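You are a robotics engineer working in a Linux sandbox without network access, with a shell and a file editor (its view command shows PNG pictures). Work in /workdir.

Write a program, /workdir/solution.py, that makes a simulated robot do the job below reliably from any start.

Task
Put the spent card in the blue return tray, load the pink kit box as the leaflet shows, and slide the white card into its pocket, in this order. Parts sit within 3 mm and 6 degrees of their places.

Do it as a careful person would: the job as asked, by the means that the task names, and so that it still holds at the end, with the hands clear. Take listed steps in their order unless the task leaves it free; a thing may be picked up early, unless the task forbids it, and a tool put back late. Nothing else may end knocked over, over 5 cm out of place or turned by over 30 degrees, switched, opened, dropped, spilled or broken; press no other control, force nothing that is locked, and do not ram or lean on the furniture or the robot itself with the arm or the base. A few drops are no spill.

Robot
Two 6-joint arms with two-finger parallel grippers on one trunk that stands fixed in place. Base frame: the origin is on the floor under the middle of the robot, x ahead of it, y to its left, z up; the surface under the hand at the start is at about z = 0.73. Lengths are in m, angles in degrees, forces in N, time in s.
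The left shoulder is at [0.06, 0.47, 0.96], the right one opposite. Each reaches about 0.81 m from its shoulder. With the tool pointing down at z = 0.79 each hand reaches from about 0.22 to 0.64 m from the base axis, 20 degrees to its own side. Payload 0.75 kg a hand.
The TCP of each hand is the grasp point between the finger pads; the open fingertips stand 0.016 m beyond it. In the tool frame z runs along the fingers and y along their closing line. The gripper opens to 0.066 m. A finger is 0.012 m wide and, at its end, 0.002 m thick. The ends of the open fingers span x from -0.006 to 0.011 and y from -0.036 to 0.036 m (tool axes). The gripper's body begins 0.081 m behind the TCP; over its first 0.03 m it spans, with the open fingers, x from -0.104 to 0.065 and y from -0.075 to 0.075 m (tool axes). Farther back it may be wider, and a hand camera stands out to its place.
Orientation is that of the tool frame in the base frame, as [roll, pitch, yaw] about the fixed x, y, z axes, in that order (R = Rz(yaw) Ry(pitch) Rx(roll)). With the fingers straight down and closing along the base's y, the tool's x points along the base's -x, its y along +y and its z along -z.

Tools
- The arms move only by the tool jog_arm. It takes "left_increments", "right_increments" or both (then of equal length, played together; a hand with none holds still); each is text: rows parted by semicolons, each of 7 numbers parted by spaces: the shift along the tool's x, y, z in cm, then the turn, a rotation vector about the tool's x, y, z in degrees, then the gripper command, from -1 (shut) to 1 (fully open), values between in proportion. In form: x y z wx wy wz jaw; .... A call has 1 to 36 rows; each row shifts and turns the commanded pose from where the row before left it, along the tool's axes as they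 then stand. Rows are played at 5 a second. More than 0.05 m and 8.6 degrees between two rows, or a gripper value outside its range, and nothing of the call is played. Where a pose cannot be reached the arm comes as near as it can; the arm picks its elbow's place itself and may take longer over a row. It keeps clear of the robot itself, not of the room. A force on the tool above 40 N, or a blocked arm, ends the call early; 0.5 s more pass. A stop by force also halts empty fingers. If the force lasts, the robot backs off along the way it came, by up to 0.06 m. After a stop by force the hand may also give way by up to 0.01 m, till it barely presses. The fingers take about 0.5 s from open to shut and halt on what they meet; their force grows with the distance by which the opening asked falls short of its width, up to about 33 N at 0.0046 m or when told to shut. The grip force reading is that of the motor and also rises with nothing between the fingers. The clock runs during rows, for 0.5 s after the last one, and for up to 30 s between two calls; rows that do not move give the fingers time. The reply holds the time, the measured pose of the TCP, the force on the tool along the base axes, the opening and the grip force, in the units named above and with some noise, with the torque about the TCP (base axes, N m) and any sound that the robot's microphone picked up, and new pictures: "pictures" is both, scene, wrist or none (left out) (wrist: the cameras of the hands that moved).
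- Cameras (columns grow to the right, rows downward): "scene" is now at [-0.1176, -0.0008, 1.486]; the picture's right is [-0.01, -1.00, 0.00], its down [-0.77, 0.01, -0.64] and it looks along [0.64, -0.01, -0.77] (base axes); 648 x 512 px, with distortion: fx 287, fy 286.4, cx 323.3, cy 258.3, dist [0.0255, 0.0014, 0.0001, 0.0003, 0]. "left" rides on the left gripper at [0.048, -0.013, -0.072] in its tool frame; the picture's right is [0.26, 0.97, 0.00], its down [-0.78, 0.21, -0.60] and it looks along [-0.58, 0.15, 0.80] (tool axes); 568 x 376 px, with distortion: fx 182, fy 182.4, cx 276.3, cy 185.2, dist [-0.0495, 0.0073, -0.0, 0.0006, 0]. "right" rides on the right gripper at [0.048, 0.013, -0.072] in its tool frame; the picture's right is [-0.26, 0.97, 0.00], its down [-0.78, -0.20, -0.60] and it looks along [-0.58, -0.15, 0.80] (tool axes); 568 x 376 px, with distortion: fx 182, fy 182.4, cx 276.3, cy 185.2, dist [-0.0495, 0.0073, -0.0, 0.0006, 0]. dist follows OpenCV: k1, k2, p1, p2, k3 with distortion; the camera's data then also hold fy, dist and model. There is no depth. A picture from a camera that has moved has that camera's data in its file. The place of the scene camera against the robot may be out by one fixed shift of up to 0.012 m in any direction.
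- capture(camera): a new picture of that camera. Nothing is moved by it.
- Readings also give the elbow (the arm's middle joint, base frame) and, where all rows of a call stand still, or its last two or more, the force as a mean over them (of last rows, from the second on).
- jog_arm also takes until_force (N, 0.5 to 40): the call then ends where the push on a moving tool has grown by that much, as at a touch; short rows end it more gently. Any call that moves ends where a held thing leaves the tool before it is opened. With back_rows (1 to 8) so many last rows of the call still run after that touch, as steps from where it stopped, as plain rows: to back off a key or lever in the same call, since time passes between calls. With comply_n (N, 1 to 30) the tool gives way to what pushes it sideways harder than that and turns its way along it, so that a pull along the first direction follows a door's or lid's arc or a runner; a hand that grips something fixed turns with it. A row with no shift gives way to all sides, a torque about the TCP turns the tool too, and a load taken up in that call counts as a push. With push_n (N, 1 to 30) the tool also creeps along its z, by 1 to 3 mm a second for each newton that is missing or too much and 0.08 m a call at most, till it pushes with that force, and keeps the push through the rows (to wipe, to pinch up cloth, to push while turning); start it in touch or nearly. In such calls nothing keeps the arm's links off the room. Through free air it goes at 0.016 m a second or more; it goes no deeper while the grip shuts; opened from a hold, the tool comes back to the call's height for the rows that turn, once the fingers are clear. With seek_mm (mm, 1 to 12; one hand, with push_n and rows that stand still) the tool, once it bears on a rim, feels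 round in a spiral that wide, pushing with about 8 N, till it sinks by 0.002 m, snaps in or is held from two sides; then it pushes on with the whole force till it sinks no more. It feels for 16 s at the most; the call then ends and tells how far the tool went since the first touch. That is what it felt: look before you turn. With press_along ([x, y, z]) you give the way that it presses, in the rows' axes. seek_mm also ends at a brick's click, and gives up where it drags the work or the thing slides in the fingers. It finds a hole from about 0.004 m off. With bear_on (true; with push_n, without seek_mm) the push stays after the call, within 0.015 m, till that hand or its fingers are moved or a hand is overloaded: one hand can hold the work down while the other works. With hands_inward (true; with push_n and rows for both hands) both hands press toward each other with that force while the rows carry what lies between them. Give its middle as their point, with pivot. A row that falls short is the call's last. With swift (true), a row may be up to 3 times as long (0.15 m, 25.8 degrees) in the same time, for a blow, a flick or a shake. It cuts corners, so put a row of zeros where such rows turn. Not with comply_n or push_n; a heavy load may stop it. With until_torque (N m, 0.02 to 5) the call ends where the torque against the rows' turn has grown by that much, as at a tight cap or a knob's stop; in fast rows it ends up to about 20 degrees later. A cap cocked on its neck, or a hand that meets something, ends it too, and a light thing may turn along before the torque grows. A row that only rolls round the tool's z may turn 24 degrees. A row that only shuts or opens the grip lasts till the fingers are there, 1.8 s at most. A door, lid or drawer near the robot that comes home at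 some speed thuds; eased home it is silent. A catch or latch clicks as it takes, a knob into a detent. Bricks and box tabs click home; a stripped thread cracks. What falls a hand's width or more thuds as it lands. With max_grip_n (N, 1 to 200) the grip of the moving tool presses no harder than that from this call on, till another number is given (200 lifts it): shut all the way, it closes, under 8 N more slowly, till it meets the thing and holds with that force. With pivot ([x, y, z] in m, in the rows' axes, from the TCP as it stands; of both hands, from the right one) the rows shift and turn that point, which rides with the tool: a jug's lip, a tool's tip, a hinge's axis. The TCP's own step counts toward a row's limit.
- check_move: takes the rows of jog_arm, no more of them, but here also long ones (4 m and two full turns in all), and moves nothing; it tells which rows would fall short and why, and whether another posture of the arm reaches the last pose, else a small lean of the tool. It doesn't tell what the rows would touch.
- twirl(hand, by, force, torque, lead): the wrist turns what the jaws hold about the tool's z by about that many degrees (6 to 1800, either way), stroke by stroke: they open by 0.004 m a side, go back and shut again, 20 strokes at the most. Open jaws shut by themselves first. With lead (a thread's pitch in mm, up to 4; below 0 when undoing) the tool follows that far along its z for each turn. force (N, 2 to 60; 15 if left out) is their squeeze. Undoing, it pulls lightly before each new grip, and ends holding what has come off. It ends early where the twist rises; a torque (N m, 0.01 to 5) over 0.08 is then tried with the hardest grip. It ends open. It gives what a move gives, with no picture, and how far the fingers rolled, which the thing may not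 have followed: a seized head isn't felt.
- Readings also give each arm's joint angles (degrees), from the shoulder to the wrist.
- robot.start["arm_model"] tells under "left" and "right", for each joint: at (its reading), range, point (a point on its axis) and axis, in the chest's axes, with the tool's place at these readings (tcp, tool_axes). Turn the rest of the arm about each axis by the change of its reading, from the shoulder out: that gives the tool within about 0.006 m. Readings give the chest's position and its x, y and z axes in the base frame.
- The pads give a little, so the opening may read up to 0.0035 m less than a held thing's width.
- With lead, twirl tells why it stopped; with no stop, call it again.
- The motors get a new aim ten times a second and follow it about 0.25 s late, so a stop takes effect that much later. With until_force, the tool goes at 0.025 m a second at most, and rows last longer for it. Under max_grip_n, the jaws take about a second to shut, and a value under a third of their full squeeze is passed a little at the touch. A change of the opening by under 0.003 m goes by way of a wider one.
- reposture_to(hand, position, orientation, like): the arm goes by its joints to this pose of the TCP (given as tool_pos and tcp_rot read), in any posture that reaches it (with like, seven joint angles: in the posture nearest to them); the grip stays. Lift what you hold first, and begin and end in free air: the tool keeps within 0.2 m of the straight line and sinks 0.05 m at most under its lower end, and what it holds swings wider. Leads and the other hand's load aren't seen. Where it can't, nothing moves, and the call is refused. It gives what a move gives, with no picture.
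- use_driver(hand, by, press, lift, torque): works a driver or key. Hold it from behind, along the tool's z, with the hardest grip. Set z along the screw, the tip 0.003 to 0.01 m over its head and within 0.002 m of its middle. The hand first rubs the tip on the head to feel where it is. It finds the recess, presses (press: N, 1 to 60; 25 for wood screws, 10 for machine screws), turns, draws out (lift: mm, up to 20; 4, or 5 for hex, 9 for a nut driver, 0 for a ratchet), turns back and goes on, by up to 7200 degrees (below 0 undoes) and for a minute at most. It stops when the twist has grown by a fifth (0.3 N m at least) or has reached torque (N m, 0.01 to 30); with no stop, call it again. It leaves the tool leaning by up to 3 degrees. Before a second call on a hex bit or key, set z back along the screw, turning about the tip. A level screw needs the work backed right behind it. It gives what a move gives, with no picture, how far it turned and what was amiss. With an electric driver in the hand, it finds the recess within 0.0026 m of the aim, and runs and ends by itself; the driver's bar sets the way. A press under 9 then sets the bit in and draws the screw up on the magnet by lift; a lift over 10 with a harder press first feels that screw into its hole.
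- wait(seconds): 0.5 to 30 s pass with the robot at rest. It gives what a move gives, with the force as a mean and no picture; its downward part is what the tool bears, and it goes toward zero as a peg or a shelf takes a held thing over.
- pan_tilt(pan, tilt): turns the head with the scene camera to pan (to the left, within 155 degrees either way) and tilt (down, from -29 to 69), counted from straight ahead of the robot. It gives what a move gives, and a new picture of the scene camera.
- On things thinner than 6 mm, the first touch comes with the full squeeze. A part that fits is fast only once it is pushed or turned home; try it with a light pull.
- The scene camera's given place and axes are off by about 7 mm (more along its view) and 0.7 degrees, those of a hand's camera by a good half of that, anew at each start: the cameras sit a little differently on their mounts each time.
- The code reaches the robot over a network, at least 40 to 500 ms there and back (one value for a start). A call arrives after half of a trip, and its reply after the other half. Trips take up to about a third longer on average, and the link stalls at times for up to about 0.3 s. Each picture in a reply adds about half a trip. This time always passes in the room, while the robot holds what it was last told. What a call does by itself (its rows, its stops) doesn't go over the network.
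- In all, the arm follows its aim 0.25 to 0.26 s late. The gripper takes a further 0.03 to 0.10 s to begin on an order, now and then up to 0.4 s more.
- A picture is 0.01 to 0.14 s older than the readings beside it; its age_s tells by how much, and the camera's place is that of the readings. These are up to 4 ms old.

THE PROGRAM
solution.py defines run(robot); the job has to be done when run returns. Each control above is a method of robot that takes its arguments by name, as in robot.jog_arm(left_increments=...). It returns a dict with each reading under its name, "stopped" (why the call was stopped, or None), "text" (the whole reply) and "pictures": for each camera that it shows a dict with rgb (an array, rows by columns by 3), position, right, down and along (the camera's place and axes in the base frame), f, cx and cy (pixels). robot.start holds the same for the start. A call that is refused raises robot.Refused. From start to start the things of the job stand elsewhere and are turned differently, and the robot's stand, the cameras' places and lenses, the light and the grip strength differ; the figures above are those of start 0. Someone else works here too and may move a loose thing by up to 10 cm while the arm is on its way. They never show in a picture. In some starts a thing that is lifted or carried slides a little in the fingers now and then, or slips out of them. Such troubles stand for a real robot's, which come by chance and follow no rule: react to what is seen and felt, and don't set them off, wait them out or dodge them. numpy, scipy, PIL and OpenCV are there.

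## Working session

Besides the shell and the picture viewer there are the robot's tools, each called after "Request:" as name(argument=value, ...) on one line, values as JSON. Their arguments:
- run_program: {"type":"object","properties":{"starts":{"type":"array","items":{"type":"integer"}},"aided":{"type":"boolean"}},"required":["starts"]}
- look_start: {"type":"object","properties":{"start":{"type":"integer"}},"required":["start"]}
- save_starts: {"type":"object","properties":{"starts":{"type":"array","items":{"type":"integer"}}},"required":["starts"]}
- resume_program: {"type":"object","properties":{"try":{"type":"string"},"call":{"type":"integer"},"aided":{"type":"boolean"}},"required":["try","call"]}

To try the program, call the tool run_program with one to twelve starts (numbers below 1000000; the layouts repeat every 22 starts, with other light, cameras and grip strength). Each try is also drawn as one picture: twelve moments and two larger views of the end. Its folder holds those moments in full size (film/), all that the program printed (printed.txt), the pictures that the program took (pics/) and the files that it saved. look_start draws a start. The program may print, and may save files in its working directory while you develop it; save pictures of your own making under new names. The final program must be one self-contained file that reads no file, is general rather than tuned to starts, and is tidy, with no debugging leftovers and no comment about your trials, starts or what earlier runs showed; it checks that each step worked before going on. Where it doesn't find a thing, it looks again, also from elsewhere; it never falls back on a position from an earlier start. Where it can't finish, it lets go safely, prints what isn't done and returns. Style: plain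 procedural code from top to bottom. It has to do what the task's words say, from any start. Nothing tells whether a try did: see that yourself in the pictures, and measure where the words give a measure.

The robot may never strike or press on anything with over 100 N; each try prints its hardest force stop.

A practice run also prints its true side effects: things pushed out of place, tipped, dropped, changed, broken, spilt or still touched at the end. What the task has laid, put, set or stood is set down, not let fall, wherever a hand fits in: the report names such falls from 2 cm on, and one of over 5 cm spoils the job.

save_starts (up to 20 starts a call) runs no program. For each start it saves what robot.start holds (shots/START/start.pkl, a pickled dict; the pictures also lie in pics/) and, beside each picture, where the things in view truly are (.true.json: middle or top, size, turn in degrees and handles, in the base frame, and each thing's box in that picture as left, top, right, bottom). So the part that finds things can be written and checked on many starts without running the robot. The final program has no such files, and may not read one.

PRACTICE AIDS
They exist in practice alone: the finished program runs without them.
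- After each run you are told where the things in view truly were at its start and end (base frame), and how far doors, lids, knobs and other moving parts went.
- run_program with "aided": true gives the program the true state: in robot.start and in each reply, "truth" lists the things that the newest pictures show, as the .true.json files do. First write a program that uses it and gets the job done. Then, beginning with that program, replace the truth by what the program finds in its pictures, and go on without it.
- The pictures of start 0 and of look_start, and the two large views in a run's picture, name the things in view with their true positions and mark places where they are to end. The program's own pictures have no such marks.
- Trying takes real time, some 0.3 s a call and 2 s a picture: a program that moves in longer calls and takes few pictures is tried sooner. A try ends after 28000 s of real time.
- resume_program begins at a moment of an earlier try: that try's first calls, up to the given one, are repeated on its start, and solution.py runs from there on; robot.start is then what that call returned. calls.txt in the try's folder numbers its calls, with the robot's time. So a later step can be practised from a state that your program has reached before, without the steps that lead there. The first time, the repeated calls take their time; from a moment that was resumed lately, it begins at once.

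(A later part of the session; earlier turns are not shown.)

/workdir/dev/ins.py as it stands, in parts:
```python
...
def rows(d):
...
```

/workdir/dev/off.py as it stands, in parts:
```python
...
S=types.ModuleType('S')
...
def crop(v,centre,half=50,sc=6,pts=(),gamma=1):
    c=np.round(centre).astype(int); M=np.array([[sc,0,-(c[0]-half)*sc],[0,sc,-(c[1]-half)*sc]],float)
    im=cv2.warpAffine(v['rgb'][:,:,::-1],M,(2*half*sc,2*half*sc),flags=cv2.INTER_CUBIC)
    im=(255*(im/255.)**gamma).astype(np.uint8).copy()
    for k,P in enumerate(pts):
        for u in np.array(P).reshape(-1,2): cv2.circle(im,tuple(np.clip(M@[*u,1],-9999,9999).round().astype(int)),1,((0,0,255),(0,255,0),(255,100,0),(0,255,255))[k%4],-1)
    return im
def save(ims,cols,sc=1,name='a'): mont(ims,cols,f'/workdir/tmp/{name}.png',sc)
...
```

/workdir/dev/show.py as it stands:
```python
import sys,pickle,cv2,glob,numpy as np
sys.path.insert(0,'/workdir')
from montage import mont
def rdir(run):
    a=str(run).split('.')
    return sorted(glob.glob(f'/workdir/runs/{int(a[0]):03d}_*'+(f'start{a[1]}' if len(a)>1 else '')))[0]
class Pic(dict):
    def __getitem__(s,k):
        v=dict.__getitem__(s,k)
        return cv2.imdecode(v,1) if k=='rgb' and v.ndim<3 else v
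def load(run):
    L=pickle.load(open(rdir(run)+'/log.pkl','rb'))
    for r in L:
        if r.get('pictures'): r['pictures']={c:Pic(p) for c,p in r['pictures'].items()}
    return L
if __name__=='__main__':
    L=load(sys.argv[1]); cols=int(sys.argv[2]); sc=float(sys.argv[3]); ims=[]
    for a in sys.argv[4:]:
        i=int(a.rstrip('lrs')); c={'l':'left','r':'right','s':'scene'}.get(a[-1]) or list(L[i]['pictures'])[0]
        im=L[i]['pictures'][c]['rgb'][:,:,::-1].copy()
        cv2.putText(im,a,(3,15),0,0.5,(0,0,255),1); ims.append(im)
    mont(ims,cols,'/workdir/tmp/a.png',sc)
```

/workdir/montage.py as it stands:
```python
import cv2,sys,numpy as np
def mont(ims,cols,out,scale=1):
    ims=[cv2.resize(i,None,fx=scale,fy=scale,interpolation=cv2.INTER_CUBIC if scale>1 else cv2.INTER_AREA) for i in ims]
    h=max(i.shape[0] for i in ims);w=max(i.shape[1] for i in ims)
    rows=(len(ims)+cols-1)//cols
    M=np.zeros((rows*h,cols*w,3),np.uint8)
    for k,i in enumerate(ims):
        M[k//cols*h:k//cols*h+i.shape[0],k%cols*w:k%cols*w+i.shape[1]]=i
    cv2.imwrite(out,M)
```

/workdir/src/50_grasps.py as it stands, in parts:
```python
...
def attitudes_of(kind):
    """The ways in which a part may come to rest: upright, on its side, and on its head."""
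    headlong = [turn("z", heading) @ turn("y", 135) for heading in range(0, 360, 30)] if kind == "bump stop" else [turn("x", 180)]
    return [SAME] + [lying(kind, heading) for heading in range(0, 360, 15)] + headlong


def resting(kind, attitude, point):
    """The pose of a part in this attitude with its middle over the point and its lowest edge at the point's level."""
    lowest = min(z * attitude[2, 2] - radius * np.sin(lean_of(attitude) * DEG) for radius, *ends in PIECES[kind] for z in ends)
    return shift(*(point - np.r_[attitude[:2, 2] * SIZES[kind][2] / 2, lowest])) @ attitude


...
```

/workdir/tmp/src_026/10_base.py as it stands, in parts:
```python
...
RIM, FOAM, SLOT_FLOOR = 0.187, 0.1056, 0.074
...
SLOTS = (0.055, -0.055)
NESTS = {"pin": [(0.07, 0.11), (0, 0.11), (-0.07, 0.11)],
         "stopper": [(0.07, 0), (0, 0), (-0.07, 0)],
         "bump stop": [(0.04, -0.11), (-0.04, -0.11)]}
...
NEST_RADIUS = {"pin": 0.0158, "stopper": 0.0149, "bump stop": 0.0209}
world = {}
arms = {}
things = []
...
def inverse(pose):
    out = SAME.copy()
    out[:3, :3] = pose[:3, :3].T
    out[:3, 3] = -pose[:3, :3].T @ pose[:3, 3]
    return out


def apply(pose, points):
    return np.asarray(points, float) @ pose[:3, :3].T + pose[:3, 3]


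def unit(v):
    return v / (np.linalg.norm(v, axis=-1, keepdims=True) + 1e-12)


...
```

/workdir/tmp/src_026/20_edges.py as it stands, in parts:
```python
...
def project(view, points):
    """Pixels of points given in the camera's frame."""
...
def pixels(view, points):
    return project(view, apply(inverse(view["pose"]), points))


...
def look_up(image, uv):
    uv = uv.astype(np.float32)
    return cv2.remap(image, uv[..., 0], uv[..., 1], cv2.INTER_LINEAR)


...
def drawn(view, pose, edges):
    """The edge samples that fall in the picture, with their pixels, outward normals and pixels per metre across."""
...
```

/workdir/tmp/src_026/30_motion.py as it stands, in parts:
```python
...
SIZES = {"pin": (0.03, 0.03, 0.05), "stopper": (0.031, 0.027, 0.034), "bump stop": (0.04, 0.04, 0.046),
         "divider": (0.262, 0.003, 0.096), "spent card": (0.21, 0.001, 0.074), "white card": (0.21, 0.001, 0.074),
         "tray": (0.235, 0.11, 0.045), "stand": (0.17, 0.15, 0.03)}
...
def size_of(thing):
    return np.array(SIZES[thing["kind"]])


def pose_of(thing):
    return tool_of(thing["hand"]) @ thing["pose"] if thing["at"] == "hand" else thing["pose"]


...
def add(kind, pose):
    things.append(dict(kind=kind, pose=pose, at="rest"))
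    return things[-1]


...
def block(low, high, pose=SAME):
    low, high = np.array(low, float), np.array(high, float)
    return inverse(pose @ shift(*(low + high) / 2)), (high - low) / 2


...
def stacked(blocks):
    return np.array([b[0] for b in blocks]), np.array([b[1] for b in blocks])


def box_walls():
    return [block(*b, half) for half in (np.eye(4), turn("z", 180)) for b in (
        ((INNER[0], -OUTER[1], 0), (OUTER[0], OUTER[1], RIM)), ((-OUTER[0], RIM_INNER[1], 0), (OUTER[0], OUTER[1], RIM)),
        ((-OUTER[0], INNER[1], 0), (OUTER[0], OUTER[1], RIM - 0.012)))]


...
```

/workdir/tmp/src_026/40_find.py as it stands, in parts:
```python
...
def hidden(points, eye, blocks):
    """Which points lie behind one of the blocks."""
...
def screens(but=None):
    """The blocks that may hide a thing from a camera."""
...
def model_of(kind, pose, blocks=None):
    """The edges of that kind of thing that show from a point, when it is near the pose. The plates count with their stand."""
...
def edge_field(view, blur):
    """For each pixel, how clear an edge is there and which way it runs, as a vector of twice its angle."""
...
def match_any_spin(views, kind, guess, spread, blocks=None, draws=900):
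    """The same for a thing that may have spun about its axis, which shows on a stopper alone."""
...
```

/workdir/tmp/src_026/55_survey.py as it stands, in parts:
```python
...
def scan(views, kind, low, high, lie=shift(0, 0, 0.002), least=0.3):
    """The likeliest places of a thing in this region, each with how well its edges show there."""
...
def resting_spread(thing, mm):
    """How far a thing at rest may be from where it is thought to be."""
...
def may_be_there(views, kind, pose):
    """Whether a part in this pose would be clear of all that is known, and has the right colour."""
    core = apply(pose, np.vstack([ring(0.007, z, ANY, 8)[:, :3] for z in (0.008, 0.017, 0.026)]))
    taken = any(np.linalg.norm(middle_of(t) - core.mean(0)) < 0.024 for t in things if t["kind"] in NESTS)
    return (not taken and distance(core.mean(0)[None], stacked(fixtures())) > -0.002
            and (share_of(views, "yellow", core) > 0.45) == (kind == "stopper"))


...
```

```bash
cd /workdir; export OPENBLAS_NUM_THREADS=1; cat > dev/sset.py <<'E'
import sys,pickle,time; sys.path.insert(0,'/workdir/dev')
from off import *
def cases(typ): return pickle.load(open('/workdir/tmp/set_%s.pkl'%typ,'rb'))
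def enter(c):
    w,a,t=pickle.loads(c['state']); S.world.update(w); S.arms.update(a); S.things[:]=[dict(t) for t in c['things']]; S.world['unseen']=0
    out=[]
    for v in c['views']:
        rgb=cv2.imdecode(v['rgb'],1); out.append(dict(v,rgb=rgb,image=rgb.astype(np.float32),free=cv2.imdecode(v['free'],0).astype(np.float32)))
    return out
E
python3 - <<'E'
import sys; sys.path.insert(0,'dev')
from sset import *
R=cases('round'); last=None
for k,c in enumerate(R):
    s=' '.join('%s%s/%d'%(t['kind'][0],np.round(t['middle']*1e3).astype(int).tolist(),t['tilt']) for t in c['truth']).replace(', ',',')
    key=(c['name'].split('/')[0],s)
    if key!=last: print('\n',k,c['name'],len(c['views']),c['want'],s,end='')
    else: print(' +%d'%len(c['views']),end='')
    last=key
E
```

```text
 0 21.66/99 4 ['pin'] p[-45,-335,29]/0
 1 21.66/257 4 ['stopper'] s[27,-336,13]/94
 2 21.66/412 4 ['stopper'] s[-75,-311,21]/0
 3 21.68/249 4 ['stopper'] s[-216,-511,13]/94
 4 21.69/219 4 ['stopper'] s[-266,-155,13]/96
 5 21.69/411 4 ['bump stop'] b[-75,-402,27]/0
 6 21.69/459 4 ['bump stop'] b[-77,-414,27]/0
 7 21.76/196 4 ['stopper'] s[-231,-184,17]/0
 8 23.101/129 4 ['pin'] p[-228,-82,25]/0 +13
 10 23.101/291 4 ['stopper'] s[-231,-554,17]/0
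 11 25.111/327 4 ['bump stop'] b[-235,-119,23]/0
 12 25.119/280 4 ['stopper'] s[18,-504,17]/0
 13 26.128/90 4 ['pin'] p[-11,-534,25]/0
 14 26.131/236 4 ['stopper'] s[-21,-541,17]/0
 15 26.131/287 4 ['stopper'] s[-172,-240,21]/20 +4 +4 +4
 19 26.131/431 4 ['bump stop'] b[-100,-503,23]/0
 20 26.134/181 4 ['stopper'] s[-75,-326,21]/0
 21 27.0/117 4 ['pin'] p[58,38,118]/96 +14
 23 27.0/266 4 ['pin'] p[58,37,118]/96 +4 +4 +4
 27 27.0/328 4 ['stopper'] p[58,37,118]/96 s[84,-74,123]/0
 28 27.0/478 4 ['stopper'] p[58,41,118]/96 s[87,-71,123]/0
 29 27.0/633 4 ['stopper'] p[58,42,118]/96 s[89,-68,123]/0
 30 27.0/753 5 ['stopper'] p[56,48,118]/97 s[-2,-13,123]/0
 31 27.0/839 4 ['stopper'] p[56,48,118]/97 s[-73,-64,123]/0
 32 27.0/887 4 ['bump stop'] p[56,48,118]/97 b[-4,-48,129]/0
 33 27.0/930 4 ['bump stop'] p[56,48,118]/97 b[-60,-135,129]/0
 34 27.1/123 4 ['pin'] p[38,64,131]/0
 35 27.1/214 5 ['pin'] p[-27,26,131]/0
 36 27.1/300 4 ['stopper'] s[178,-496,18]/94 +14 +14
 39 27.1/391 5 ['stopper'] s[178,-496,18]/94 s[-118,-371,17]/94
 40 27.1/416 5 ['stopper'] s[-262,-375,13]/94 s[178,-496,18]/94
 41 27.1/504 4 ['stopper'] s[-38,-112,115]/29 s[178,-496,18]/94 +14 +14
 44 27.1/599 4 ['stopper', 'bump stop'] s[-38,-112,115]/29 s[178,-496,18]/94 b[-104,-394,27]/0
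 45 27.1/642 4 ['stopper', 'bump stop'] s[-38,-112,115]/29 s[178,-496,18]/94 b[-207,-156,23]/0
 46 27.1/839 4 ['stopper', 'bump stop'] s[-40,-108,111]/0 s[178,-496,18]/94 b[-222,281,23]/0
 47 27.1/1019 4 ['stopper', 'bump stop'] s[-38,-112,111]/0 s[178,-496,18]/94 b[-215,282,23]/0
 48 27.1/1200 4 ['stopper', 'bump stop'] s[-37,-114,111]/0 s[178,-496,18]/94 b[-214,280,23]/0
 49 27.13/100 4 ['pin'] p[91,117,116]/89 +4
 51 27.13/159 4 ['pin'] p[82,117,115]/75
 52 27.13/481 4 ['pin'] p[33,60,131]/0 p[86,117,115]/73
 53 27.13/594 4 ['pin'] p[18,116,115]/74 p[89,115,116]/71 +14 +4 +4 +4 +4 +4 +4 +11 +4
 63 27.13/826 4 ['pin', 'stopper'] p[18,116,115]/74 p[89,115,116]/71 s[-108,-367,17]/94
 64 27.13/935 5 ['pin', 'stopper'] p[18,116,115]/74 p[89,115,116]/71 s[3,54,123]/0
 65 27.13/983 4 ['pin', 'bump stop'] p[18,116,115]/73 p[89,115,116]/71 b[76,-234,23]/0
 66 27.13/1059 4 ['pin', 'bump stop'] p[18,117,115]/73 p[89,116,115]/72 b[-5,-195,88]/15 +14
 68 27.13/1128 4 ['pin', 'bump stop'] p[18,117,115]/73 p[89,116,115]/72
 69 27.13/1148 13 ['pin', 'bump stop'] p[18,117,115]/73 p[89,116,115]/72 b[-5,-195,88]/15 +13 +4 +13 +13
 74 27.16/145 5 ['pin'] p[25,16,119]/97 +14
 76 27.16/265 4 ['pin'] p[23,17,119]/97 +4 +4 +4
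 80 27.16/432 4 ['stopper'] p[24,18,119]/97 s[-67,-52,123]/0
 81 27.16/482 4 ['bump stop'] p[24,18,119]/97 b[9,-320,28]/20
 82 27.16/546 4 ['bump stop'] p[24,18,119]/97 b[24,-352,20]/90
 83 27.16/608 4 ['bump stop'] p[24,18,119]/97 b[27,-62,129]/0
 84 27.18/221 4 ['stopper'] s[24,-48,123]/0
 85 27.18/345 4 ['bump stop'] b[-167,-300,27]/0
 86 27.18/392 5 ['bump stop'] b[-156,-306,27]/0
 87 27.19/120 4 ['pin'] p[-680,-170,-672]/96 p[-680,-171,-672]/96
 88 27.19/143 14 ['pin'] p[-680,-171,-672]/96
 89 27.19/273 4 ['pin']  +4
 91 27.19/305 13 ['pin'] p[-680,-173,-672]/96
 92 27.19/337 4 ['pin']  +4
 94 27.19/380 4 ['pin', 'stopper'] s[19,-99,123]/180
 95 27.19/462 4 ['pin', 'stopper'] s[5,-87,123]/0
 96 27.19/560 4 ['pin', 'stopper'] s[-63,-325,21]/0
 97 27.19/605 4 ['pin', 'bump stop'] b[-70,-308,27]/0
 98 27.19/619 4 ['pin', 'bump stop'] b[-104,-384,27]/0
 99 27.19/693 4 ['pin', 'bump stop'] b[-50,-509,23]/0
 100 27.2/89 4 ['pin'] p[-117,-520,25]/0
 101 27.2/133 4 ['pin'] p[44,93,131]/0
 102 27.2/181 4 ['pin'] p[79,-277,12]/97
 103 27.2/265 4 ['pin'] p[82,-275,12]/97
 104 27.2/309 5 ['pin'] p[-98,-363,17]/97
 105 27.2/362 4 ['stopper'] s[-749,-475,-713]/0
 106 27.2/370 14 ['stopper'] 
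 107 27.2/399 14 ['stopper'] s[-749,-475,-713]/0
 108 27.2/486 4 ['stopper', 'bump stop'] s[-749,-475,-713]/0 b[-52,-287,24]/90
 109 27.2/546 4 ['stopper', 'bump stop'] s[-749,-475,-713]/0 b[-146,-283,24]/106
 110 27.21/214 4 ['pin'] p[-219,92,25]/0
 111 27.21/262 4 ['stopper'] s[35,-828,-717]/94
 112 27.21/270 12 ['stopper']  +12
 114 27.21/325 4 ['stopper'] s[-172,-240,21]/20
 115 27.21/391 5 ['stopper'] s[-59,1,118]/36 +14 +14
 118 27.21/477 4 ['stopper', 'bump stop'] s[-59,1,118]/36 b[-40,-110,123]/39
 119 27.21/497 4 ['stopper', 'bump stop'] s[-58,3,118]/37 b[-41,-114,121]/62
 120 27.21/575 4 ['stopper', 'bump stop'] s[-58,3,118]/37 b[-42,-364,24]/90
 121 27.21/618 4 ['stopper', 'bump stop'] s[-58,3,118]/37 b[39,-282,20]/90
 122 27.3/349 4 ['stopper'] s[-773,-1919,-717]/94 +13
 124 27.3/384 13 ['stopper'] 
 125 27.3/424 4 ['stopper', 'bump stop'] b[19,-110,129]/0
 126 27.3/466 4 ['stopper', 'bump stop'] b[-141,-314,24]/90
 127 27.7/121 4 ['pin'] p[-30,-37,119]/97
 128 27.7/141 5 ['pin'] p[-34,-5,118]/97 +14
 130 27.7/302 4 ['pin'] p[-13,82,131]/0 p[-15,7,116]/105
 131 27.7/338 4 ['pin'] p[-15,7,116]/105 +4 +4 +4
 135 27.7/399 5 ['stopper'] p[-15,7,116]/105 s[-127,-330,21]/0
 136 27.7/446 5 ['stopper'] p[-11,5,115]/109 s[-15,-38,123]/0
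 137 27.7/582 5 ['stopper'] p[-15,8,116]/104 s[-17,-38,123]/0
 138 27.7/690 5 ['stopper'] p[-15,7,116]/106 s[-12,-41,123]/0
 139 27.7/948 4 ['stopper'] p[-13,6,115]/109 s[-222,-75,17]/0
 140 27.7/1014 4 ['bump stop'] p[-13,6,115]/109 b[-57,-332,24]/90
 141 27.7/1059 4 ['bump stop'] p[-13,6,115]/109 b[45,-446,20]/90
```

```bash
cd /workdir; export OPENBLAS_NUM_THREADS=1; cat > dev/s1.py <<'E'
import sys; sys.path.insert(0,'/workdir/dev')
from sset import *
R=cases('round'); ims=[]
for k in map(int,sys.argv[1:]):
    c=R[k]; V=enter(c); t=[t for t in c['truth'] if t['kind']==c['want'][-1]][0]; m=t['middle']; kind=t['kind']
    lev=FOAM if m[2]>.09 else .002
    sg=[s for a in attitudes_of(kind) for s in scan(V,kind,m[:2]-.02,m[:2]+.02,resting(kind,a,np.array([0,0,lev])),0.1)]
    mer,pose=max(sg,key=lambda s:s[0]); f=match_any_spin(V[1:],kind,pose,resting_spread(dict(kind=kind,pose=pose),5),screens(),600)
    print(k,c['name'],kind,m*1e3,t['tilt'],'%.2f'%mer,S.fmt(pose),may_be_there(V,kind,pose),'%.2f'%f['clear'],apply(f['pose'],(0,0,SIZES[kind][2]/2))*1e3,S.fmt(f['pose']))
    for v in V[1:4]:
        e=drawn(v,f['pose'],model_of(kind,f['pose'],screens())(apply(inverse(f['pose']),v['pose'][:3,3])))[1]
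        ims.append(crop(v,pixels(v,m),30,4,[e]))
        ims.append(crop(dict(v,rgb=np.uint8(np.repeat(np.linalg.norm(edge_field(v,0),axis=2)[...,None]*255,3,2))),pixels(v,m),30,4))
save(ims,6)
E
python3 dev/s1.py 21 74 128 53 115
```

```text
21 27.0/117 pin [ 58.  38. 118.] 96 0.26 (59.3 61.6 121.3 | yaw 11.3 lean 96.6) True 0.42 [ 57.52  37.3  119.31] (58.9 62.0 122.7 | yaw 10.0 lean 97.7)
74 27.16/145 pin [ 25.  16. 119.] 97 0.36 (6.2 34.8 121.3 | yaw 56.3 lean 96.6) True 0.48 [ 24.96  16.24 118.52] (9.8 36.0 120.8 | yaw 46.8 lean 95.2)
128 27.7/141 pin [-34.  -5. 118.] 97 0.28 (-56.7 -12.7 121.3 | yaw 116.3 lean 96.6) True 0.36 [-33.27  -4.78 119.56] (-56.7 -13.0 122.9 | yaw 121.9 lean 97.6)
53 27.13/594 pin [ 18. 116. 115.] 74 0.32 (-12.2 113.3 121.3 | yaw 116.3 lean 96.6) True 0.37 [ 12.71 115.55 117.18] (-9.9 106.4 111.9 | yaw 91.9 lean 77.9)
115 27.21/391 stopper [-59.   1. 118.] 36 0.30 (-2.7 -0.3 105.6 | yaw 0.0 lean 0.0) False 0.22 [  0.16  -0.82 115.69] (0.2 -0.8 98.7 | yaw 2.0 lean 0.0)
```

View /workdir/tmp/a.png

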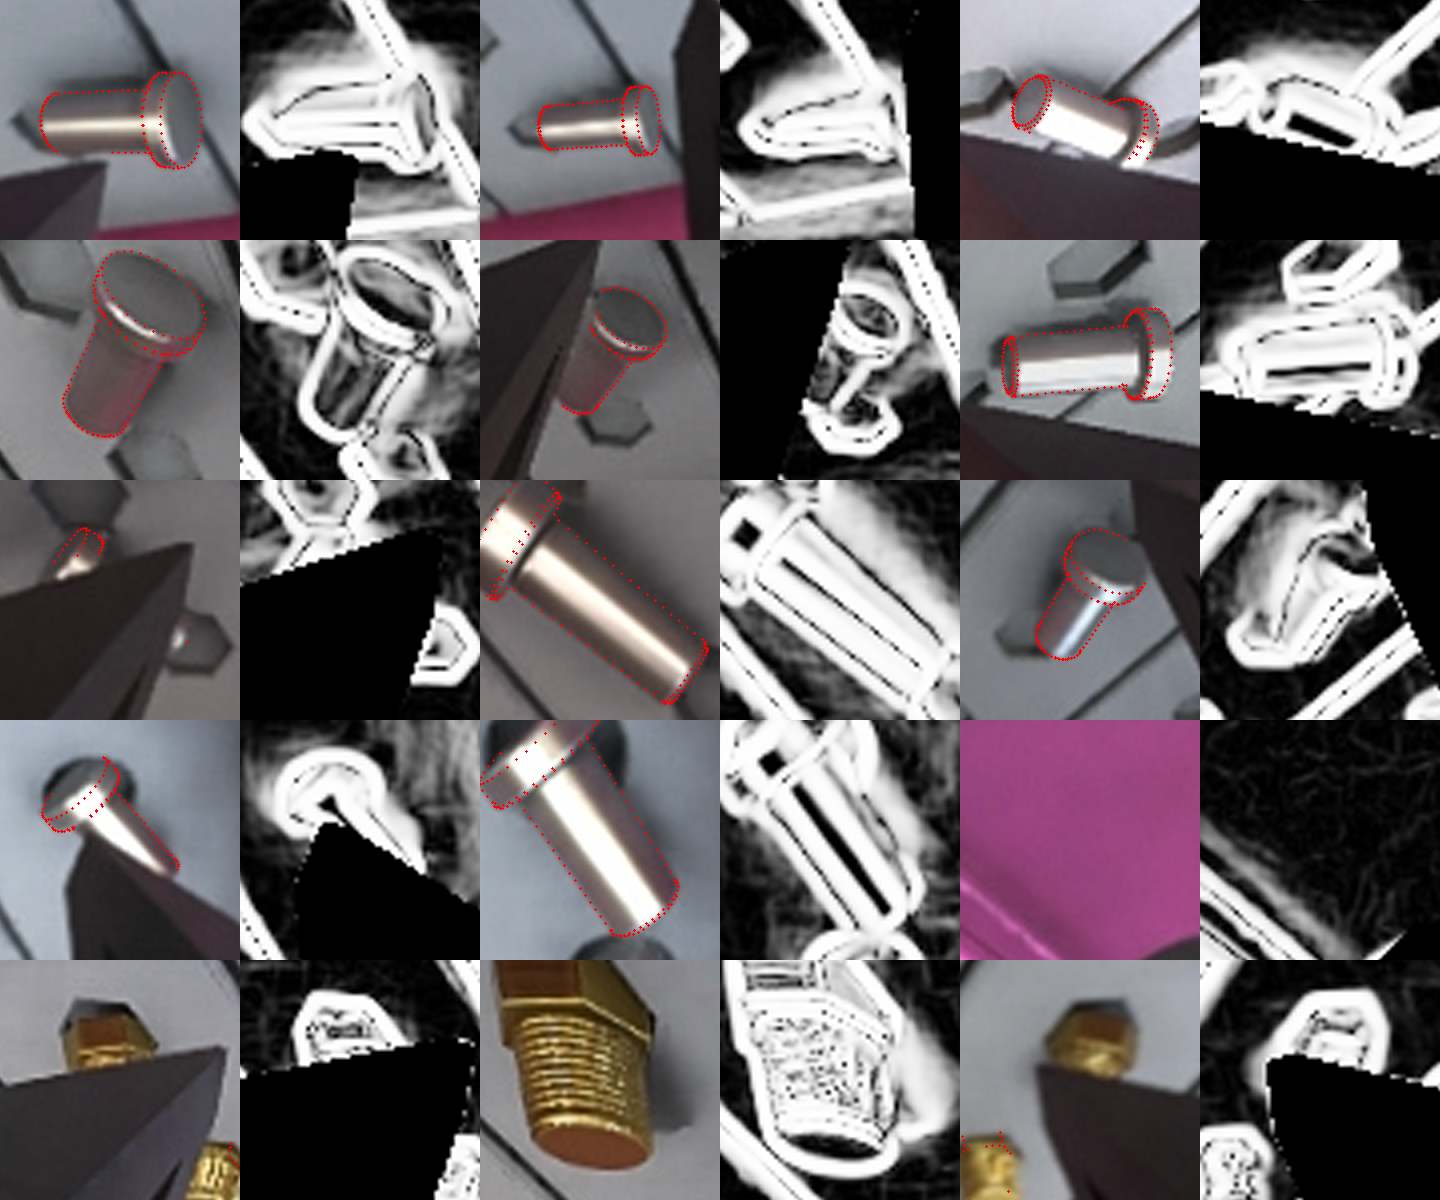

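```bash
cd /workdir; export OPENBLAS_NUM_THREADS=1; cat > dev/s2.py <<'E'
import sys; sys.path.insert(0,'/workdir/dev')
from sset import *
LEV=[(0.002, (-0.3, -0.6), (0.2, 0.6)), (FOAM, (-0.135, -0.175), (0.135, 0.175))]
def oddities(views,step=0.004,iso=1.,sig=.009,thr=0.05,maps=None):
    out=[]
    for level,low,high in LEV:
        grid=np.dstack([*np.meshgrid(*[np.arange(a,b,step) for a,b in zip(low,high)]),]); grid=np.dstack([grid,np.full(grid.shape[:2],level+.001)])
        plain=np.ones(grid.shape[:2],bool)
        if level==FOAM:
            for kind in NESTS:
                for p in NESTS[kind]: plain&=np.linalg.norm(grid[...,:2]-p,axis=2)>NEST_RADIUS[kind]+.004
            plain&=np.abs(np.abs(grid[...,1])-SLOTS[0])>.005
        blocks=[block((-0.2, -0.22, 0), (0.2, 0.22, 0.042)),block((-0.17, -0.205, 0), (0.17, 0.205, 0.07))]+[block((-.14,-.19,0),(.14,.19,FOAM-.002)),block((-0.16, -0.114, 0.133), (-0.148, 0.114, 0.182))]+box_walls()
        for t in S.things:
            x,y,z=size_of(t)*(.5,.5,1)+.002; blocks.append(block((-x,-y,0),(x,y,z),pose_of(t)))
        blocks=stacked(blocks); E=W=0
        for v in views:
            eye=v['pose'][:3,3]; P=apply(inverse(v['pose']),grid); uv=project(v,P)
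            ok=plain&(P[...,2]>.45*np.linalg.norm(P,axis=2))&(look_up(cv2.erode(v['free'],np.ones((5,5))),uv)>.99)
            sharp=np.minimum(v['f']/np.linalg.norm(P,axis=2)/700,1)*unit(eye-grid)[...,2]; ok&=sharp>.2
            ok[ok]=~hidden(grid[ok],eye,blocks)
            image = cv2.GaussianBlur(v["image"], (0, 0), 0.7)
            light = cv2.GaussianBlur(image.mean(2), (0, 0), 2)[..., None] + 15
            a, d = (cv2.Sobel(image, -1, dx, 1 - dx, scale=1 / 8) / light for dx in (1, 0))
            xx, yy, xy = (a*a).mean(2), (d*d).mean(2), (a*d).mean(2)
            f=np.dstack([xx-yy,2*xy,xx+yy])/(xx+yy+thr**2)[...,None]
            w=(cv2.erode(ok.astype(np.float32),np.ones((2,2)))*sharp).astype(np.float32)
            f=look_up(cv2.GaussianBlur(f,(0,0),.7),uv)*w[...,None]
            f=cv2.GaussianBlur(np.dstack([f,w]),(0,0),sig/step)
            at=((grid+(grid-eye)*.014/(eye[2]-level-.014))[...,:2]-low)/step
            f=look_up(f,at); E=E+f[...,2]-iso*np.hypot(f[...,0],f[...,1]); W=W+f[...,3]
        M=(E/(W+.3)).astype(np.float32)
        if maps is not None: maps.append(M)
        pk=np.argwhere((M==cv2.dilate(M,np.ones((13,13))))&(M>.02))
        out+=[(M[i,j],grid[i,j]+[0,0,.014]) for i,j in pk]
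    return sorted(out,key=lambda s:-s[0])
if __name__=='__main__':
    R=cases('round'); seen=set()
    kw=eval(sys.argv[1]) if sys.argv[1:] else {}
    for k,c in enumerate(R):
        T=[t for t in c['truth'] if t['middle'][2]>0]
        key=(c['name'].split('/')[0],len(c['views'])>6,str([np.round(t['middle']*1e2) for t in T]))
        if key in seen or (len(c['views'])>6 and k%2): continue
        seen.add(key)
        V=enter(c); t0=time.time(); O=oddities(V,**kw); s=''
        for t in T:
            h=[(j,o) for j,o in enumerate(O) if np.linalg.norm(o[1]-t['middle'])<.03][:1]
            s+=' %s%d:'%(t['kind'][0],t['tilt'])+('#%d %.2f %dmm'%(h[0][0],h[0][1][0],1e3*np.linalg.norm(h[0][1][1]-t['middle'])) if h else 'NONE')
        F=[o for o in O if all(np.linalg.norm(o[1]-t['middle'])>.03 for t in T)][:1]
        print(k,len(V),s,'| false',' '.join('%.2f %s'%(o[0],np.round(o[1]*1e3).astype(int).tolist()) for o in F),flush=True)
E
time python3 dev/s2.py > tmp/s2.txt; awk '{printf "%s\n",$0}' tmp/s2.txt | cut -c1-110 | head -110
```

```text
0 4  p0:#0 0.34 17mm | false 0.23 [-284, -568, 17]
1 4  s94:#0 0.35 14mm | false 0.23 [-160, -232, 17]
2 4  s0:#0 0.42 16mm | false 0.29 [144, -548, 17]
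3 4  s94:#0 0.45 12mm | false 0.25 [-300, 452, 17]
4 4  s96:#0 0.39 19mm | false 0.25 [-300, 500, 17]
5 4  b0:#0 0.32 14mm | false 0.25 [-300, 496, 17]
6 4  b0:#0 0.31 14mm | false 0.25 [-300, 500, 17]
7 4  s0:#0 0.46 0mm | false 0.30 [-168, -224, 17]
8 4  p0:#0 0.30 16mm | false 0.28 [-168, -228, 17]
10 4  s0:#0 0.49 13mm | false 0.28 [-168, -228, 17]
11 4  b0:#0 0.29 9mm | false 0.28 [-168, -232, 17]
12 4  s0:#0 0.41 12mm | false 0.25 [-280, -568, 17]
13 4  p0:#0 0.29 27mm | false 0.24 [-284, -564, 17]
14 4  s0:#0 0.48 5mm | false 0.20 [-188, -464, 17]
15 4  s20:#0 0.46 13mm | false 0.22 [-224, -420, 17]
19 4  b0:#0 0.25 16mm | false 0.21 [-176, -236, 17]
20 4  s0:#0 0.44 8mm | false 0.26 [-300, 448, 17]
21 4  p96:#0 0.38 19mm | false 0.24 [-284, -564, 17]
22 14  p96:#0 0.33 23mm | false 0.28 [-164, -228, 17]
27 4  p96:#1 0.40 24mm s0:#0 0.46 11mm | false 0.24 [-192, -256, 17]
28 4  p96:#1 0.42 24mm s0:#0 0.49 10mm | false 0.25 [-284, -564, 17]
30 5  p97:#1 0.35 27mm s0:#0 0.35 9mm | false 0.25 [-288, -564, 17]
31 4  p97:#1 0.32 22mm s0:#0 0.36 15mm | false 0.24 [-288, -564, 17]
32 4  p97:#0 0.35 21mm b0:#2 0.30 21mm | false 0.24 [-288, -564, 17]
33 4  p97:#0 0.36 22mm b0:#2 0.32 26mm | false 0.25 [-192, -264, 17]
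34 4  p0:#0 0.27 27mm | false 0.22 [-300, 476, 17]
35 5  p0:#0 0.26 17mm | false 0.24 [-300, 476, 17]
36 4  s94:NONE | false 0.27 [148, -564, 17]
38 14  s94:NONE | false 0.26 [152, 228, 17]
39 5  s94:NONE s94:#0 0.45 11mm | false 0.27 [-168, -228, 17]
40 5  s94:#0 0.44 8mm s94:NONE | false 0.23 [-300, 472, 17]
41 4  s29:#19 0.08 13mm s94:NONE | false 0.23 [-300, 472, 17]
42 14  s29:#18 0.12 9mm s94:NONE | false 0.28 [148, 228, 17]
44 4  s29:#12 0.12 16mm s94:NONE b0:#0 0.25 15mm | false 0.23 [-160, -232, 17]
45 4  s29:#17 0.09 18mm s94:NONE b0:#9 0.15 13mm | false 0.22 [-300, 476, 17]
46 4  s0:NONE s94:NONE b0:#0 0.24 14mm | false 0.20 [-276, -564, 17]
48 4  s0:#16 0.12 17mm s94:NONE b0:#0 0.24 7mm | false 0.21 [-300, 476, 17]
49 4  p89:#0 0.34 23mm | false 0.25 [97, 57, 121]
51 4  p75:NONE | false 0.37 [113, 133, 121]
52 4  p0:#1 0.27 22mm p73:NONE | false 0.38 [113, 137, 121]
53 4  p74:#9 0.16 27mm p71:#1 0.29 25mm | false 0.30 [113, 137, 121]
54 14  p74:#10 0.19 29mm p71:#0 0.35 21mm | false 0.32 [-168, -232, 17]
63 4  p74:#9 0.18 19mm p71:NONE s94:#0 0.45 9mm | false 0.28 [113, 137, 121]
64 5  p74:#9 0.19 27mm p71:NONE s0:#0 0.41 5mm | false 0.34 [32, 276, 17]
65 4  p73:#8 0.22 16mm p71:NONE b0:#2 0.26 14mm | false 0.30 [24, 276, 17]
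66 4  p73:#5 0.23 17mm p72:#1 0.28 20mm b15:NONE | false 0.30 [24, 276, 17]
70 13  p73:#6 0.21 24mm p72:#2 0.35 29mm b15:NONE | false 0.44 [-112, 336, 17]
74 5  p97:#0 0.37 24mm | false 0.24 [-300, 424, 17]
76 4  p97:#2 0.31 12mm | false 0.34 [24, 244, 17]
80 4  p97:#1 0.33 26mm s0:#0 0.43 5mm | false 0.33 [-64, 332, 17]
81 4  p97:#0 0.32 15mm b20:NONE | false 0.30 [-64, 332, 17]
82 4  p97:#1 0.31 15mm b90:#0 0.39 12mm | false 0.30 [-64, 332, 17]
83 4  p97:#0 0.31 15mm b0:#1 0.30 21mm | false 0.30 [-64, 332, 17]
84 4  s0:#0 0.37 5mm | false 0.24 [-284, -564, 17]
85 4  b0:#2 0.25 25mm | false 0.30 [-188, -276, 17]
86 5  b0:#1 0.24 15mm | false 0.30 [-168, -228, 17]
87 4  | false 0.21 [-276, 568, 17]
88 14  | false 0.29 [-164, -232, 17]
94 4  s180:#0 0.28 11mm | false 0.25 [-184, -268, 17]
95 4  s0:#0 0.49 8mm | false 0.22 [-276, 568, 17]
96 4  s0:#0 0.44 7mm | false 0.26 [-184, -268, 17]
97 4  b0:#0 0.26 21mm | false 0.23 [-188, -268, 17]
98 4  b0:#0 0.27 19mm | false 0.24 [-188, -268, 17]
99 4  b0:#0 0.28 19mm | false 0.24 [-192, -272, 17]
100 4  p0:#0 0.29 12mm | false 0.25 [-188, -268, 17]
101 4  p0:#0 0.28 15mm | false 0.23 [73, 85, 121]
102 4  p97:#0 0.32 27mm | false 0.23 [148, -232, 17]
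104 5  p97:#0 0.42 16mm | false 0.24 [-192, -268, 17]
105 4  | false 0.24 [-188, -264, 17]
106 14  | false 0.28 [152, -228, 17]
108 4  b90:#0 0.41 9mm | false 0.26 [152, -232, 17]
109 4  b106:#0 0.35 27mm | false 0.24 [-300, 452, 17]
110 4  p0:#0 0.32 10mm | false 0.25 [-280, -564, 17]
111 4  | false 0.20 [-188, -464, 17]
112 12  | false 0.23 [-280, -568, 17]
114 4  s20:#0 0.44 6mm | false 0.26 [-280, -568, 17]
115 5  s36:#0 0.35 9mm | false 0.25 [-280, -568, 17]
116 14  s36:#0 0.44 6mm | false 0.34 [144, 236, 17]
118 4  s36:#0 0.35 9mm b39:#2 0.21 10mm | false 0.24 [-284, -568, 17]
120 4  s37:#1 0.29 19mm b90:#0 0.40 8mm | false 0.24 [-288, -568, 17]
121 4  s37:#2 0.24 19mm b90:#0 0.40 18mm | false 0.26 [-288, -568, 17]
122 4  | false 0.24 [-300, 460, 17]
124 13  | false 0.27 [-188, -468, 17]
125 4  b0:#2 0.23 17mm | false 0.25 [-272, -564, 17]
126 4  b90:#0 0.40 12mm | false 0.30 [-168, -228, 17]
127 4  p97:#0 0.36 13mm | false 0.25 [-16, -260, 17]
128 5  p97:#0 0.38 18mm | false 0.25 [-16, -260, 17]
130 4  p0:#1 0.31 16mm p105:#0 0.38 19mm | false 0.24 [-272, -568, 17]
131 4  p105:#2 0.21 24mm | false 0.26 [148, 232, 17]
135 5  p105:#2 0.26 22mm s0:#0 0.41 8mm | false 0.29 [-164, -228, 17]
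136 5  p109:#1 0.35 17mm s0:#0 0.44 7mm | false 0.25 [-16, -260, 17]
137 5  p104:#1 0.35 18mm s0:#0 0.47 11mm | false 0.24 [-16, -260, 17]
138 5  p106:#1 0.34 16mm s0:#0 0.47 6mm | false 0.25 [-16, -264, 17]
139 4  p109:#7 0.20 20mm s0:#0 0.42 5mm | false 0.26 [-188, -464, 17]
140 4  p109:#6 0.20 17mm b90:#0 0.37 13mm | false 0.31 [-156, -232, 17]
141 4  p109:#2 0.24 17mm b90:#0 0.41 14mm | false 0.31 [-156, -232, 17]
real	0m54.227s
user	0m48.864s
sys	0m5.240s
```

```bash
cd /workdir; export OPENBLAS_NUM_THREADS=1; python3 - <<'E'
s=open('dev/s2.py').read()
a=s.index('def oddities'); b=s.index("if __name__")
new='''LEV=[(0.002, (-0.27, -0.572), (0.19, 0.44)), (FOAM, (-0.13, -0.17), (0.131, 0.171))]
def oddities(views,step=0.003,sig=.005,thr=0.25,maps=None,h=.014,w0=.3,grow=.003):
    out=[]
    blocks=[block((-0.2, -0.235, 0), (0.2, 0.235, 0.042)),block((-0.17, -0.205, 0), (0.17, 0.205, 0.07))]+[block((-.14,-.19,0),(.14,.19,FOAM-.002)),block((-0.16, -0.114, 0.133), (-0.148, 0.114, 0.182))]+box_walls()
    for t in S.things:
        x,y,z=size_of(t)*(.5,.5,1)+grow+(.005 if t['kind'] not in NESTS else 0); blocks.append(block((-x,-y,0),(x,y,z),pose_of(t)))
    blocks=stacked(blocks)
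    for level,low,high in LEV:
        grid=np.dstack([*np.meshgrid(*[np.arange(a,b,step) for a,b in zip(low,high)]),]); grid=np.dstack([grid,np.full(grid.shape[:2],level+.001)])
        plain=np.ones(grid.shape[:2],bool)
        if level==FOAM:
            for kind in NESTS:
                for p in NESTS[kind]: plain&=np.linalg.norm(grid[...,:2]-p,axis=2)>NEST_RADIUS[kind]+.003
            plain&=np.abs(np.abs(grid[...,1])-SLOTS[0])>.004
        E=W=0
        for v in views:
            eye=v['pose'][:3,3]; P=apply(inverse(v['pose']),grid); uv=project(v,P)
            sharp=np.minimum(v['f']/np.linalg.norm(P,axis=2)/700,1)*unit(eye-grid)[...,2]
            ok=plain&(P[...,2]>.45*np.linalg.norm(P,axis=2))&(look_up(cv2.erode(v['free'],np.ones((5,5))),uv)>.99)&(sharp>.15)
            ok[ok]=~hidden(grid[ok],eye,blocks)
            shade=np.log(look_up(v['image'],uv)+12); w=ok.astype(np.float32); odd=0
            for _ in range(3):
                f=cv2.GaussianBlur(np.dstack([shade,np.ones_like(w)])*(w*(1-odd)**2)[...,None],(0,0),.025/step)
                d=shade-f[...,:3]/(f[...,3:]+1e-6)
                d=(d.mean(2)**2+(2*np.ptp(d,axis=2))**2)/thr**2; odd=(d/(1+d)).astype(np.float32)
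            w=(w*sharp).astype(np.float32)
            f=cv2.GaussianBlur(np.dstack([w*odd,w]),(0,0),sig/step)
            f=look_up(f,((grid+(grid-eye)*h/(eye[2]-level-h))[...,:2]-low)/step); E=E+f[...,0]; W=W+f[...,1]
        M=cv2.GaussianBlur((E/(W+w0)).astype(np.float32),(0,0),1)
        if maps is not None: maps.append(M)
        pk=np.argwhere((M==cv2.dilate(M,np.ones((17,17))))&(M>.02))
        out+=[(M[i,j],grid[i,j]+[0,0,h]) for i,j in pk]
    return sorted(out,key=lambda s:-s[0])
'''
tail='''if __name__=='__main__':
    R=cases('round'); seen=set(); rows=[]
    kw=eval(sys.argv[1]) if sys.argv[1:] else {}
    for k,c in enumerate(R):
        T=[t for t in c['truth'] if t['middle'][2]>0]
        key=(c['name'].split('/')[0],len(c['views'])>6,str([np.round(t['middle']*1e2) for t in T]))
        if key in seen or (len(c['views'])>6 and k%2): continue
        seen.add(key)
        V=enter(c); t0=time.time(); O=oddities(V,**kw); s=''
        F=[o for o in O if all(np.linalg.norm(o[1]-t['middle'])>.035 for t in T)]
        for t in T:
            h=[o for o in O if np.linalg.norm(o[1]-t['middle'])<.03][:1]
            rows.append((k,t['kind'][0]+str(t['tilt']),sum(f[0]>h[0][0] for f in F) if h else 99,h[0][0] if h else 0,1e3*np.linalg.norm(h[0][1]-t['middle']) if h else 0,F[0][0],np.round(F[0][1]*1e3).astype(int).tolist()))
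    print(len(rows),'first',sum(r[2]==0 for r in rows),'top3',sum(r[2]<3 for r in rows),'err',np.percentile([r[4] for r in rows],[50,90]),'true',np.percentile([r[3] for r in rows],[10,25,50]),'false',np.percentile([r[5] for r in rows],[50,90]))
    for r in rows:
        if r[2]: print('%d %s #%d %.2f %dmm | %.2f %s'%r)
'''
open('dev/s2.py','w').write(s[:s.index('LEV=')]+new+tail)
E
time python3 dev/s2.py
```

```text
134 first 71 top3 106 err [12.95 22.48] true [0.09 0.45 0.6 ] false [0.55 0.64]
0 p0 #1 0.56 17mm | 0.62 [-117, -248, 17]
8 p0 #3 0.37 17mm | 0.50 [-75, -248, 17]
13 p0 #1 0.52 15mm | 0.53 [-6, -425, 17]
31 p97 #1 0.58 15mm | 0.63 [-100, 169, 121]
33 p97 #1 0.56 14mm | 0.58 [41, 16, 121]
34 p0 #2 0.46 10mm | 0.65 [-130, 160, 121]
35 p0 #1 0.53 10mm | 0.65 [-130, 160, 121]
36 s94 #99 0.00 0mm | 0.46 [-102, -248, 17]
38 s94 #99 0.00 0mm | 0.61 [-127, 163, 121]
39 s94 #99 0.00 0mm | 0.49 [-108, -248, 17]
40 s94 #99 0.00 0mm | 0.48 [-87, -251, 17]
41 s29 #5 0.43 14mm | 0.63 [-130, 160, 121]
41 s94 #99 0.00 0mm | 0.63 [-130, 160, 121]
42 s29 #4 0.47 11mm | 0.62 [-130, 160, 121]
42 s94 #99 0.00 0mm | 0.62 [-130, 160, 121]
44 s29 #1 0.36 14mm | 0.51 [-93, -251, 17]
44 s94 #99 0.00 0mm | 0.51 [-93, -251, 17]
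45 s29 #1 0.43 13mm | 0.54 [-66, -248, 17]
45 s94 #99 0.00 0mm | 0.54 [-66, -248, 17]
46 s0 #9 0.30 15mm | 0.62 [-130, 160, 121]
46 s94 #99 0.00 0mm | 0.62 [-130, 160, 121]
46 b0 #1 0.55 25mm | 0.62 [-130, 160, 121]
48 s0 #4 0.36 15mm | 0.63 [-130, 160, 121]
48 s94 #99 0.00 0mm | 0.63 [-130, 160, 121]
48 b0 #1 0.56 21mm | 0.63 [-130, 160, 121]
49 p89 #2 0.59 13mm | 0.64 [-103, 166, 121]
51 p75 #2 0.57 11mm | 0.61 [-106, 166, 121]
52 p0 #2 0.50 14mm | 0.63 [-103, 166, 121]
52 p73 #2 0.57 8mm | 0.63 [-103, 166, 121]
53 p74 #1 0.62 7mm | 0.63 [-103, 166, 121]
53 p71 #1 0.58 7mm | 0.63 [-103, 166, 121]
63 p74 #5 0.31 7mm | 0.43 [-114, -248, 17]
63 p71 #5 0.30 7mm | 0.43 [-114, -248, 17]
64 p71 #2 0.60 8mm | 0.62 [-48, 310, 17]
65 p73 #1 0.43 9mm | 0.49 [-96, -251, 17]
65 p71 #7 0.30 18mm | 0.49 [-96, -251, 17]
66 p73 #1 0.45 7mm | 0.54 [-90, -251, 17]
66 p72 #1 0.49 17mm | 0.54 [-90, -251, 17]
66 b15 #99 0.00 0mm | 0.54 [-90, -251, 17]
70 p73 #3 0.66 7mm | 0.74 [21, 283, 17]
70 p72 #3 0.67 9mm | 0.74 [21, 283, 17]
70 b15 #99 0.00 0mm | 0.74 [21, 283, 17]
80 p97 #3 0.53 17mm | 0.67 [-130, 160, 121]
81 p97 #1 0.33 23mm | 0.63 [-111, -251, 17]
82 p97 #1 0.33 23mm | 0.51 [-93, -251, 17]
85 b0 #1 0.65 22mm | 0.72 [3, -437, 17]
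86 b0 #1 0.64 20mm | 0.80 [3, -437, 17]
100 p0 #1 0.45 21mm | 0.48 [-81, -251, 17]
101 p0 #2 0.50 14mm | 0.66 [-106, 169, 121]
102 p97 #1 0.54 13mm | 0.55 [-93, -251, 17]
110 p0 #1 0.45 10mm | 0.60 [-103, 166, 121]
120 s37 #3 0.45 6mm | 0.61 [-87, -248, 17]
121 s37 #1 0.60 3mm | 0.61 [-78, -245, 17]
130 p0 #2 0.46 12mm | 0.60 [-130, 160, 121]
130 p105 #1 0.56 17mm | 0.60 [-130, 160, 121]
131 p105 #2 0.42 24mm | 0.60 [-130, 160, 121]
135 p105 #2 0.40 16mm | 0.44 [-207, -386, 17]
136 p109 #99 0.00 0mm | 0.59 [-130, 160, 121]
137 p104 #99 0.00 0mm | 0.59 [-130, 160, 121]
138 p106 #1 0.58 14mm | 0.59 [-130, 160, 121]
139 p109 #3 0.32 23mm | 0.49 [-207, -383, 17]
140 p109 #2 0.34 23mm | 0.45 [-96, -251, 17]
141 p109 #3 0.38 20mm | 0.52 [-81, -251, 17]
real	0m58.431s
user	0m49.827s
sys	0m8.543s
```

```bash
cd /workdir; export OPENBLAS_NUM_THREADS=1; python3 - <<'E'
s=open('dev/s2.py').read()
a=s.index("            shade=np.log"); b=s.index("        if maps is not")
new='''            shade=np.log(look_up(v['image'],uv)+12); w=ok.astype(np.float32); odd=0
            for _ in range(3):
                f=cv2.GaussianBlur(np.dstack([shade,np.ones_like(w)])*(w*(1-odd)**2)[...,None],(0,0),.025/step)
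                d=shade-f[...,:3]/(f[...,3:]+1e-6)
                d=(d.mean(2)**2+(2*np.ptp(d,axis=2))**2)/thr**2; odd=(d/(1+d)).astype(np.float32)
            field=edge_field(v,0); strength=look_up(cv2.GaussianBlur(np.linalg.norm(field,axis=2)**pw,(0,0),.7),uv)
            g=look_up(cv2.GaussianBlur(field*np.linalg.norm(field,axis=2,keepdims=True)**(pw-1),(0,0),.7),uv)
            w=(w*sharp).astype(np.float32)
            at=((grid+(grid-eye)*h/(eye[2]-level-h))[...,:2]-low)/step
            f=look_up(cv2.GaussianBlur(np.dstack([w*odd,w]),(0,0),sig/step),at); E=E+f[...,0]; W=W+f[...,1]
            f=look_up(cv2.GaussianBlur(np.dstack([g,strength,np.ones_like(w)])*w[...,None],(0,0),sig2/step),at); C=C+f[...,2]-iso*np.hypot(f[...,0],f[...,1]); W2=W2+f[...,3]
        M=cv2.GaussianBlur(np.sqrt(E/(W+w0)*np.maximum(C,0)/(W2+w0)).astype(np.float32),(0,0),1)
'''
s=s[:a]+new+s[b:]
s=s.replace("E=W=0","E=W=C=W2=0").replace("grow=.003)","grow=.003,sig2=.009,pw=4,iso=1)")
open('dev/s2.py','w').write(s)
E
(python3 dev/s2.py "dict(pw=8,iso=.8,w0=.2)" | head -1 > tmp/o1.txt &) ; time python3 dev/s2.py; sleep 3; cat tmp/o1.txt
```

```text
134 first 107 top3 111 err [15.51 23.46] true [0.15 0.28 0.36] false [0.21 0.28]
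36 s94 #99 0.00 0mm | 0.17 [107, -56, 121]
38 s94 #99 0.00 0mm | 0.27 [-124, 163, 121]
39 s94 #99 0.00 0mm | 0.17 [-210, -434, 17]
40 s94 #99 0.00 0mm | 0.16 [-207, -434, 17]
41 s29 #3 0.19 12mm | 0.29 [-130, 163, 121]
41 s94 #99 0.00 0mm | 0.29 [-130, 163, 121]
42 s29 #3 0.22 15mm | 0.28 [-130, -161, 121]
42 s94 #99 0.00 0mm | 0.28 [-130, -161, 121]
44 s29 #3 0.13 12mm | 0.16 [-186, -266, 17]
44 s94 #99 0.00 0mm | 0.16 [-186, -266, 17]
45 s29 #3 0.14 13mm | 0.20 [-15, -251, 17]
45 s94 #99 0.00 0mm | 0.20 [-15, -251, 17]
46 s0 #5 0.16 15mm | 0.28 [-130, -38, 121]
46 s94 #99 0.00 0mm | 0.28 [-130, -38, 121]
48 s0 #2 0.23 13mm | 0.28 [-130, 163, 121]
48 s94 #99 0.00 0mm | 0.28 [-130, 163, 121]
63 p74 #4 0.18 23mm | 0.25 [-111, 340, 17]
63 p71 #3 0.20 23mm | 0.25 [-111, 340, 17]
64 p74 #1 0.28 22mm | 0.37 [27, 274, 17]
64 p71 #1 0.26 15mm | 0.37 [27, 274, 17]
65 p73 #3 0.22 26mm | 0.26 [21, 274, 17]
65 p71 #3 0.19 18mm | 0.26 [21, 274, 17]
66 p73 #2 0.24 24mm | 0.26 [21, 274, 17]
66 b15 #99 0.00 0mm | 0.26 [21, 274, 17]
70 p73 #3 0.29 16mm | 0.51 [-111, 337, 17]
70 p72 #3 0.34 20mm | 0.51 [-111, 337, 17]
70 b15 #99 0.00 0mm | 0.51 [-111, 337, 17]
134 first 104 top3 111 err [15.71 22.11] true [0.15 0.31 0.36] false [0.2  0.33]
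real	1m30.413s
user	1m22.060s
sys	0m7.027s
```

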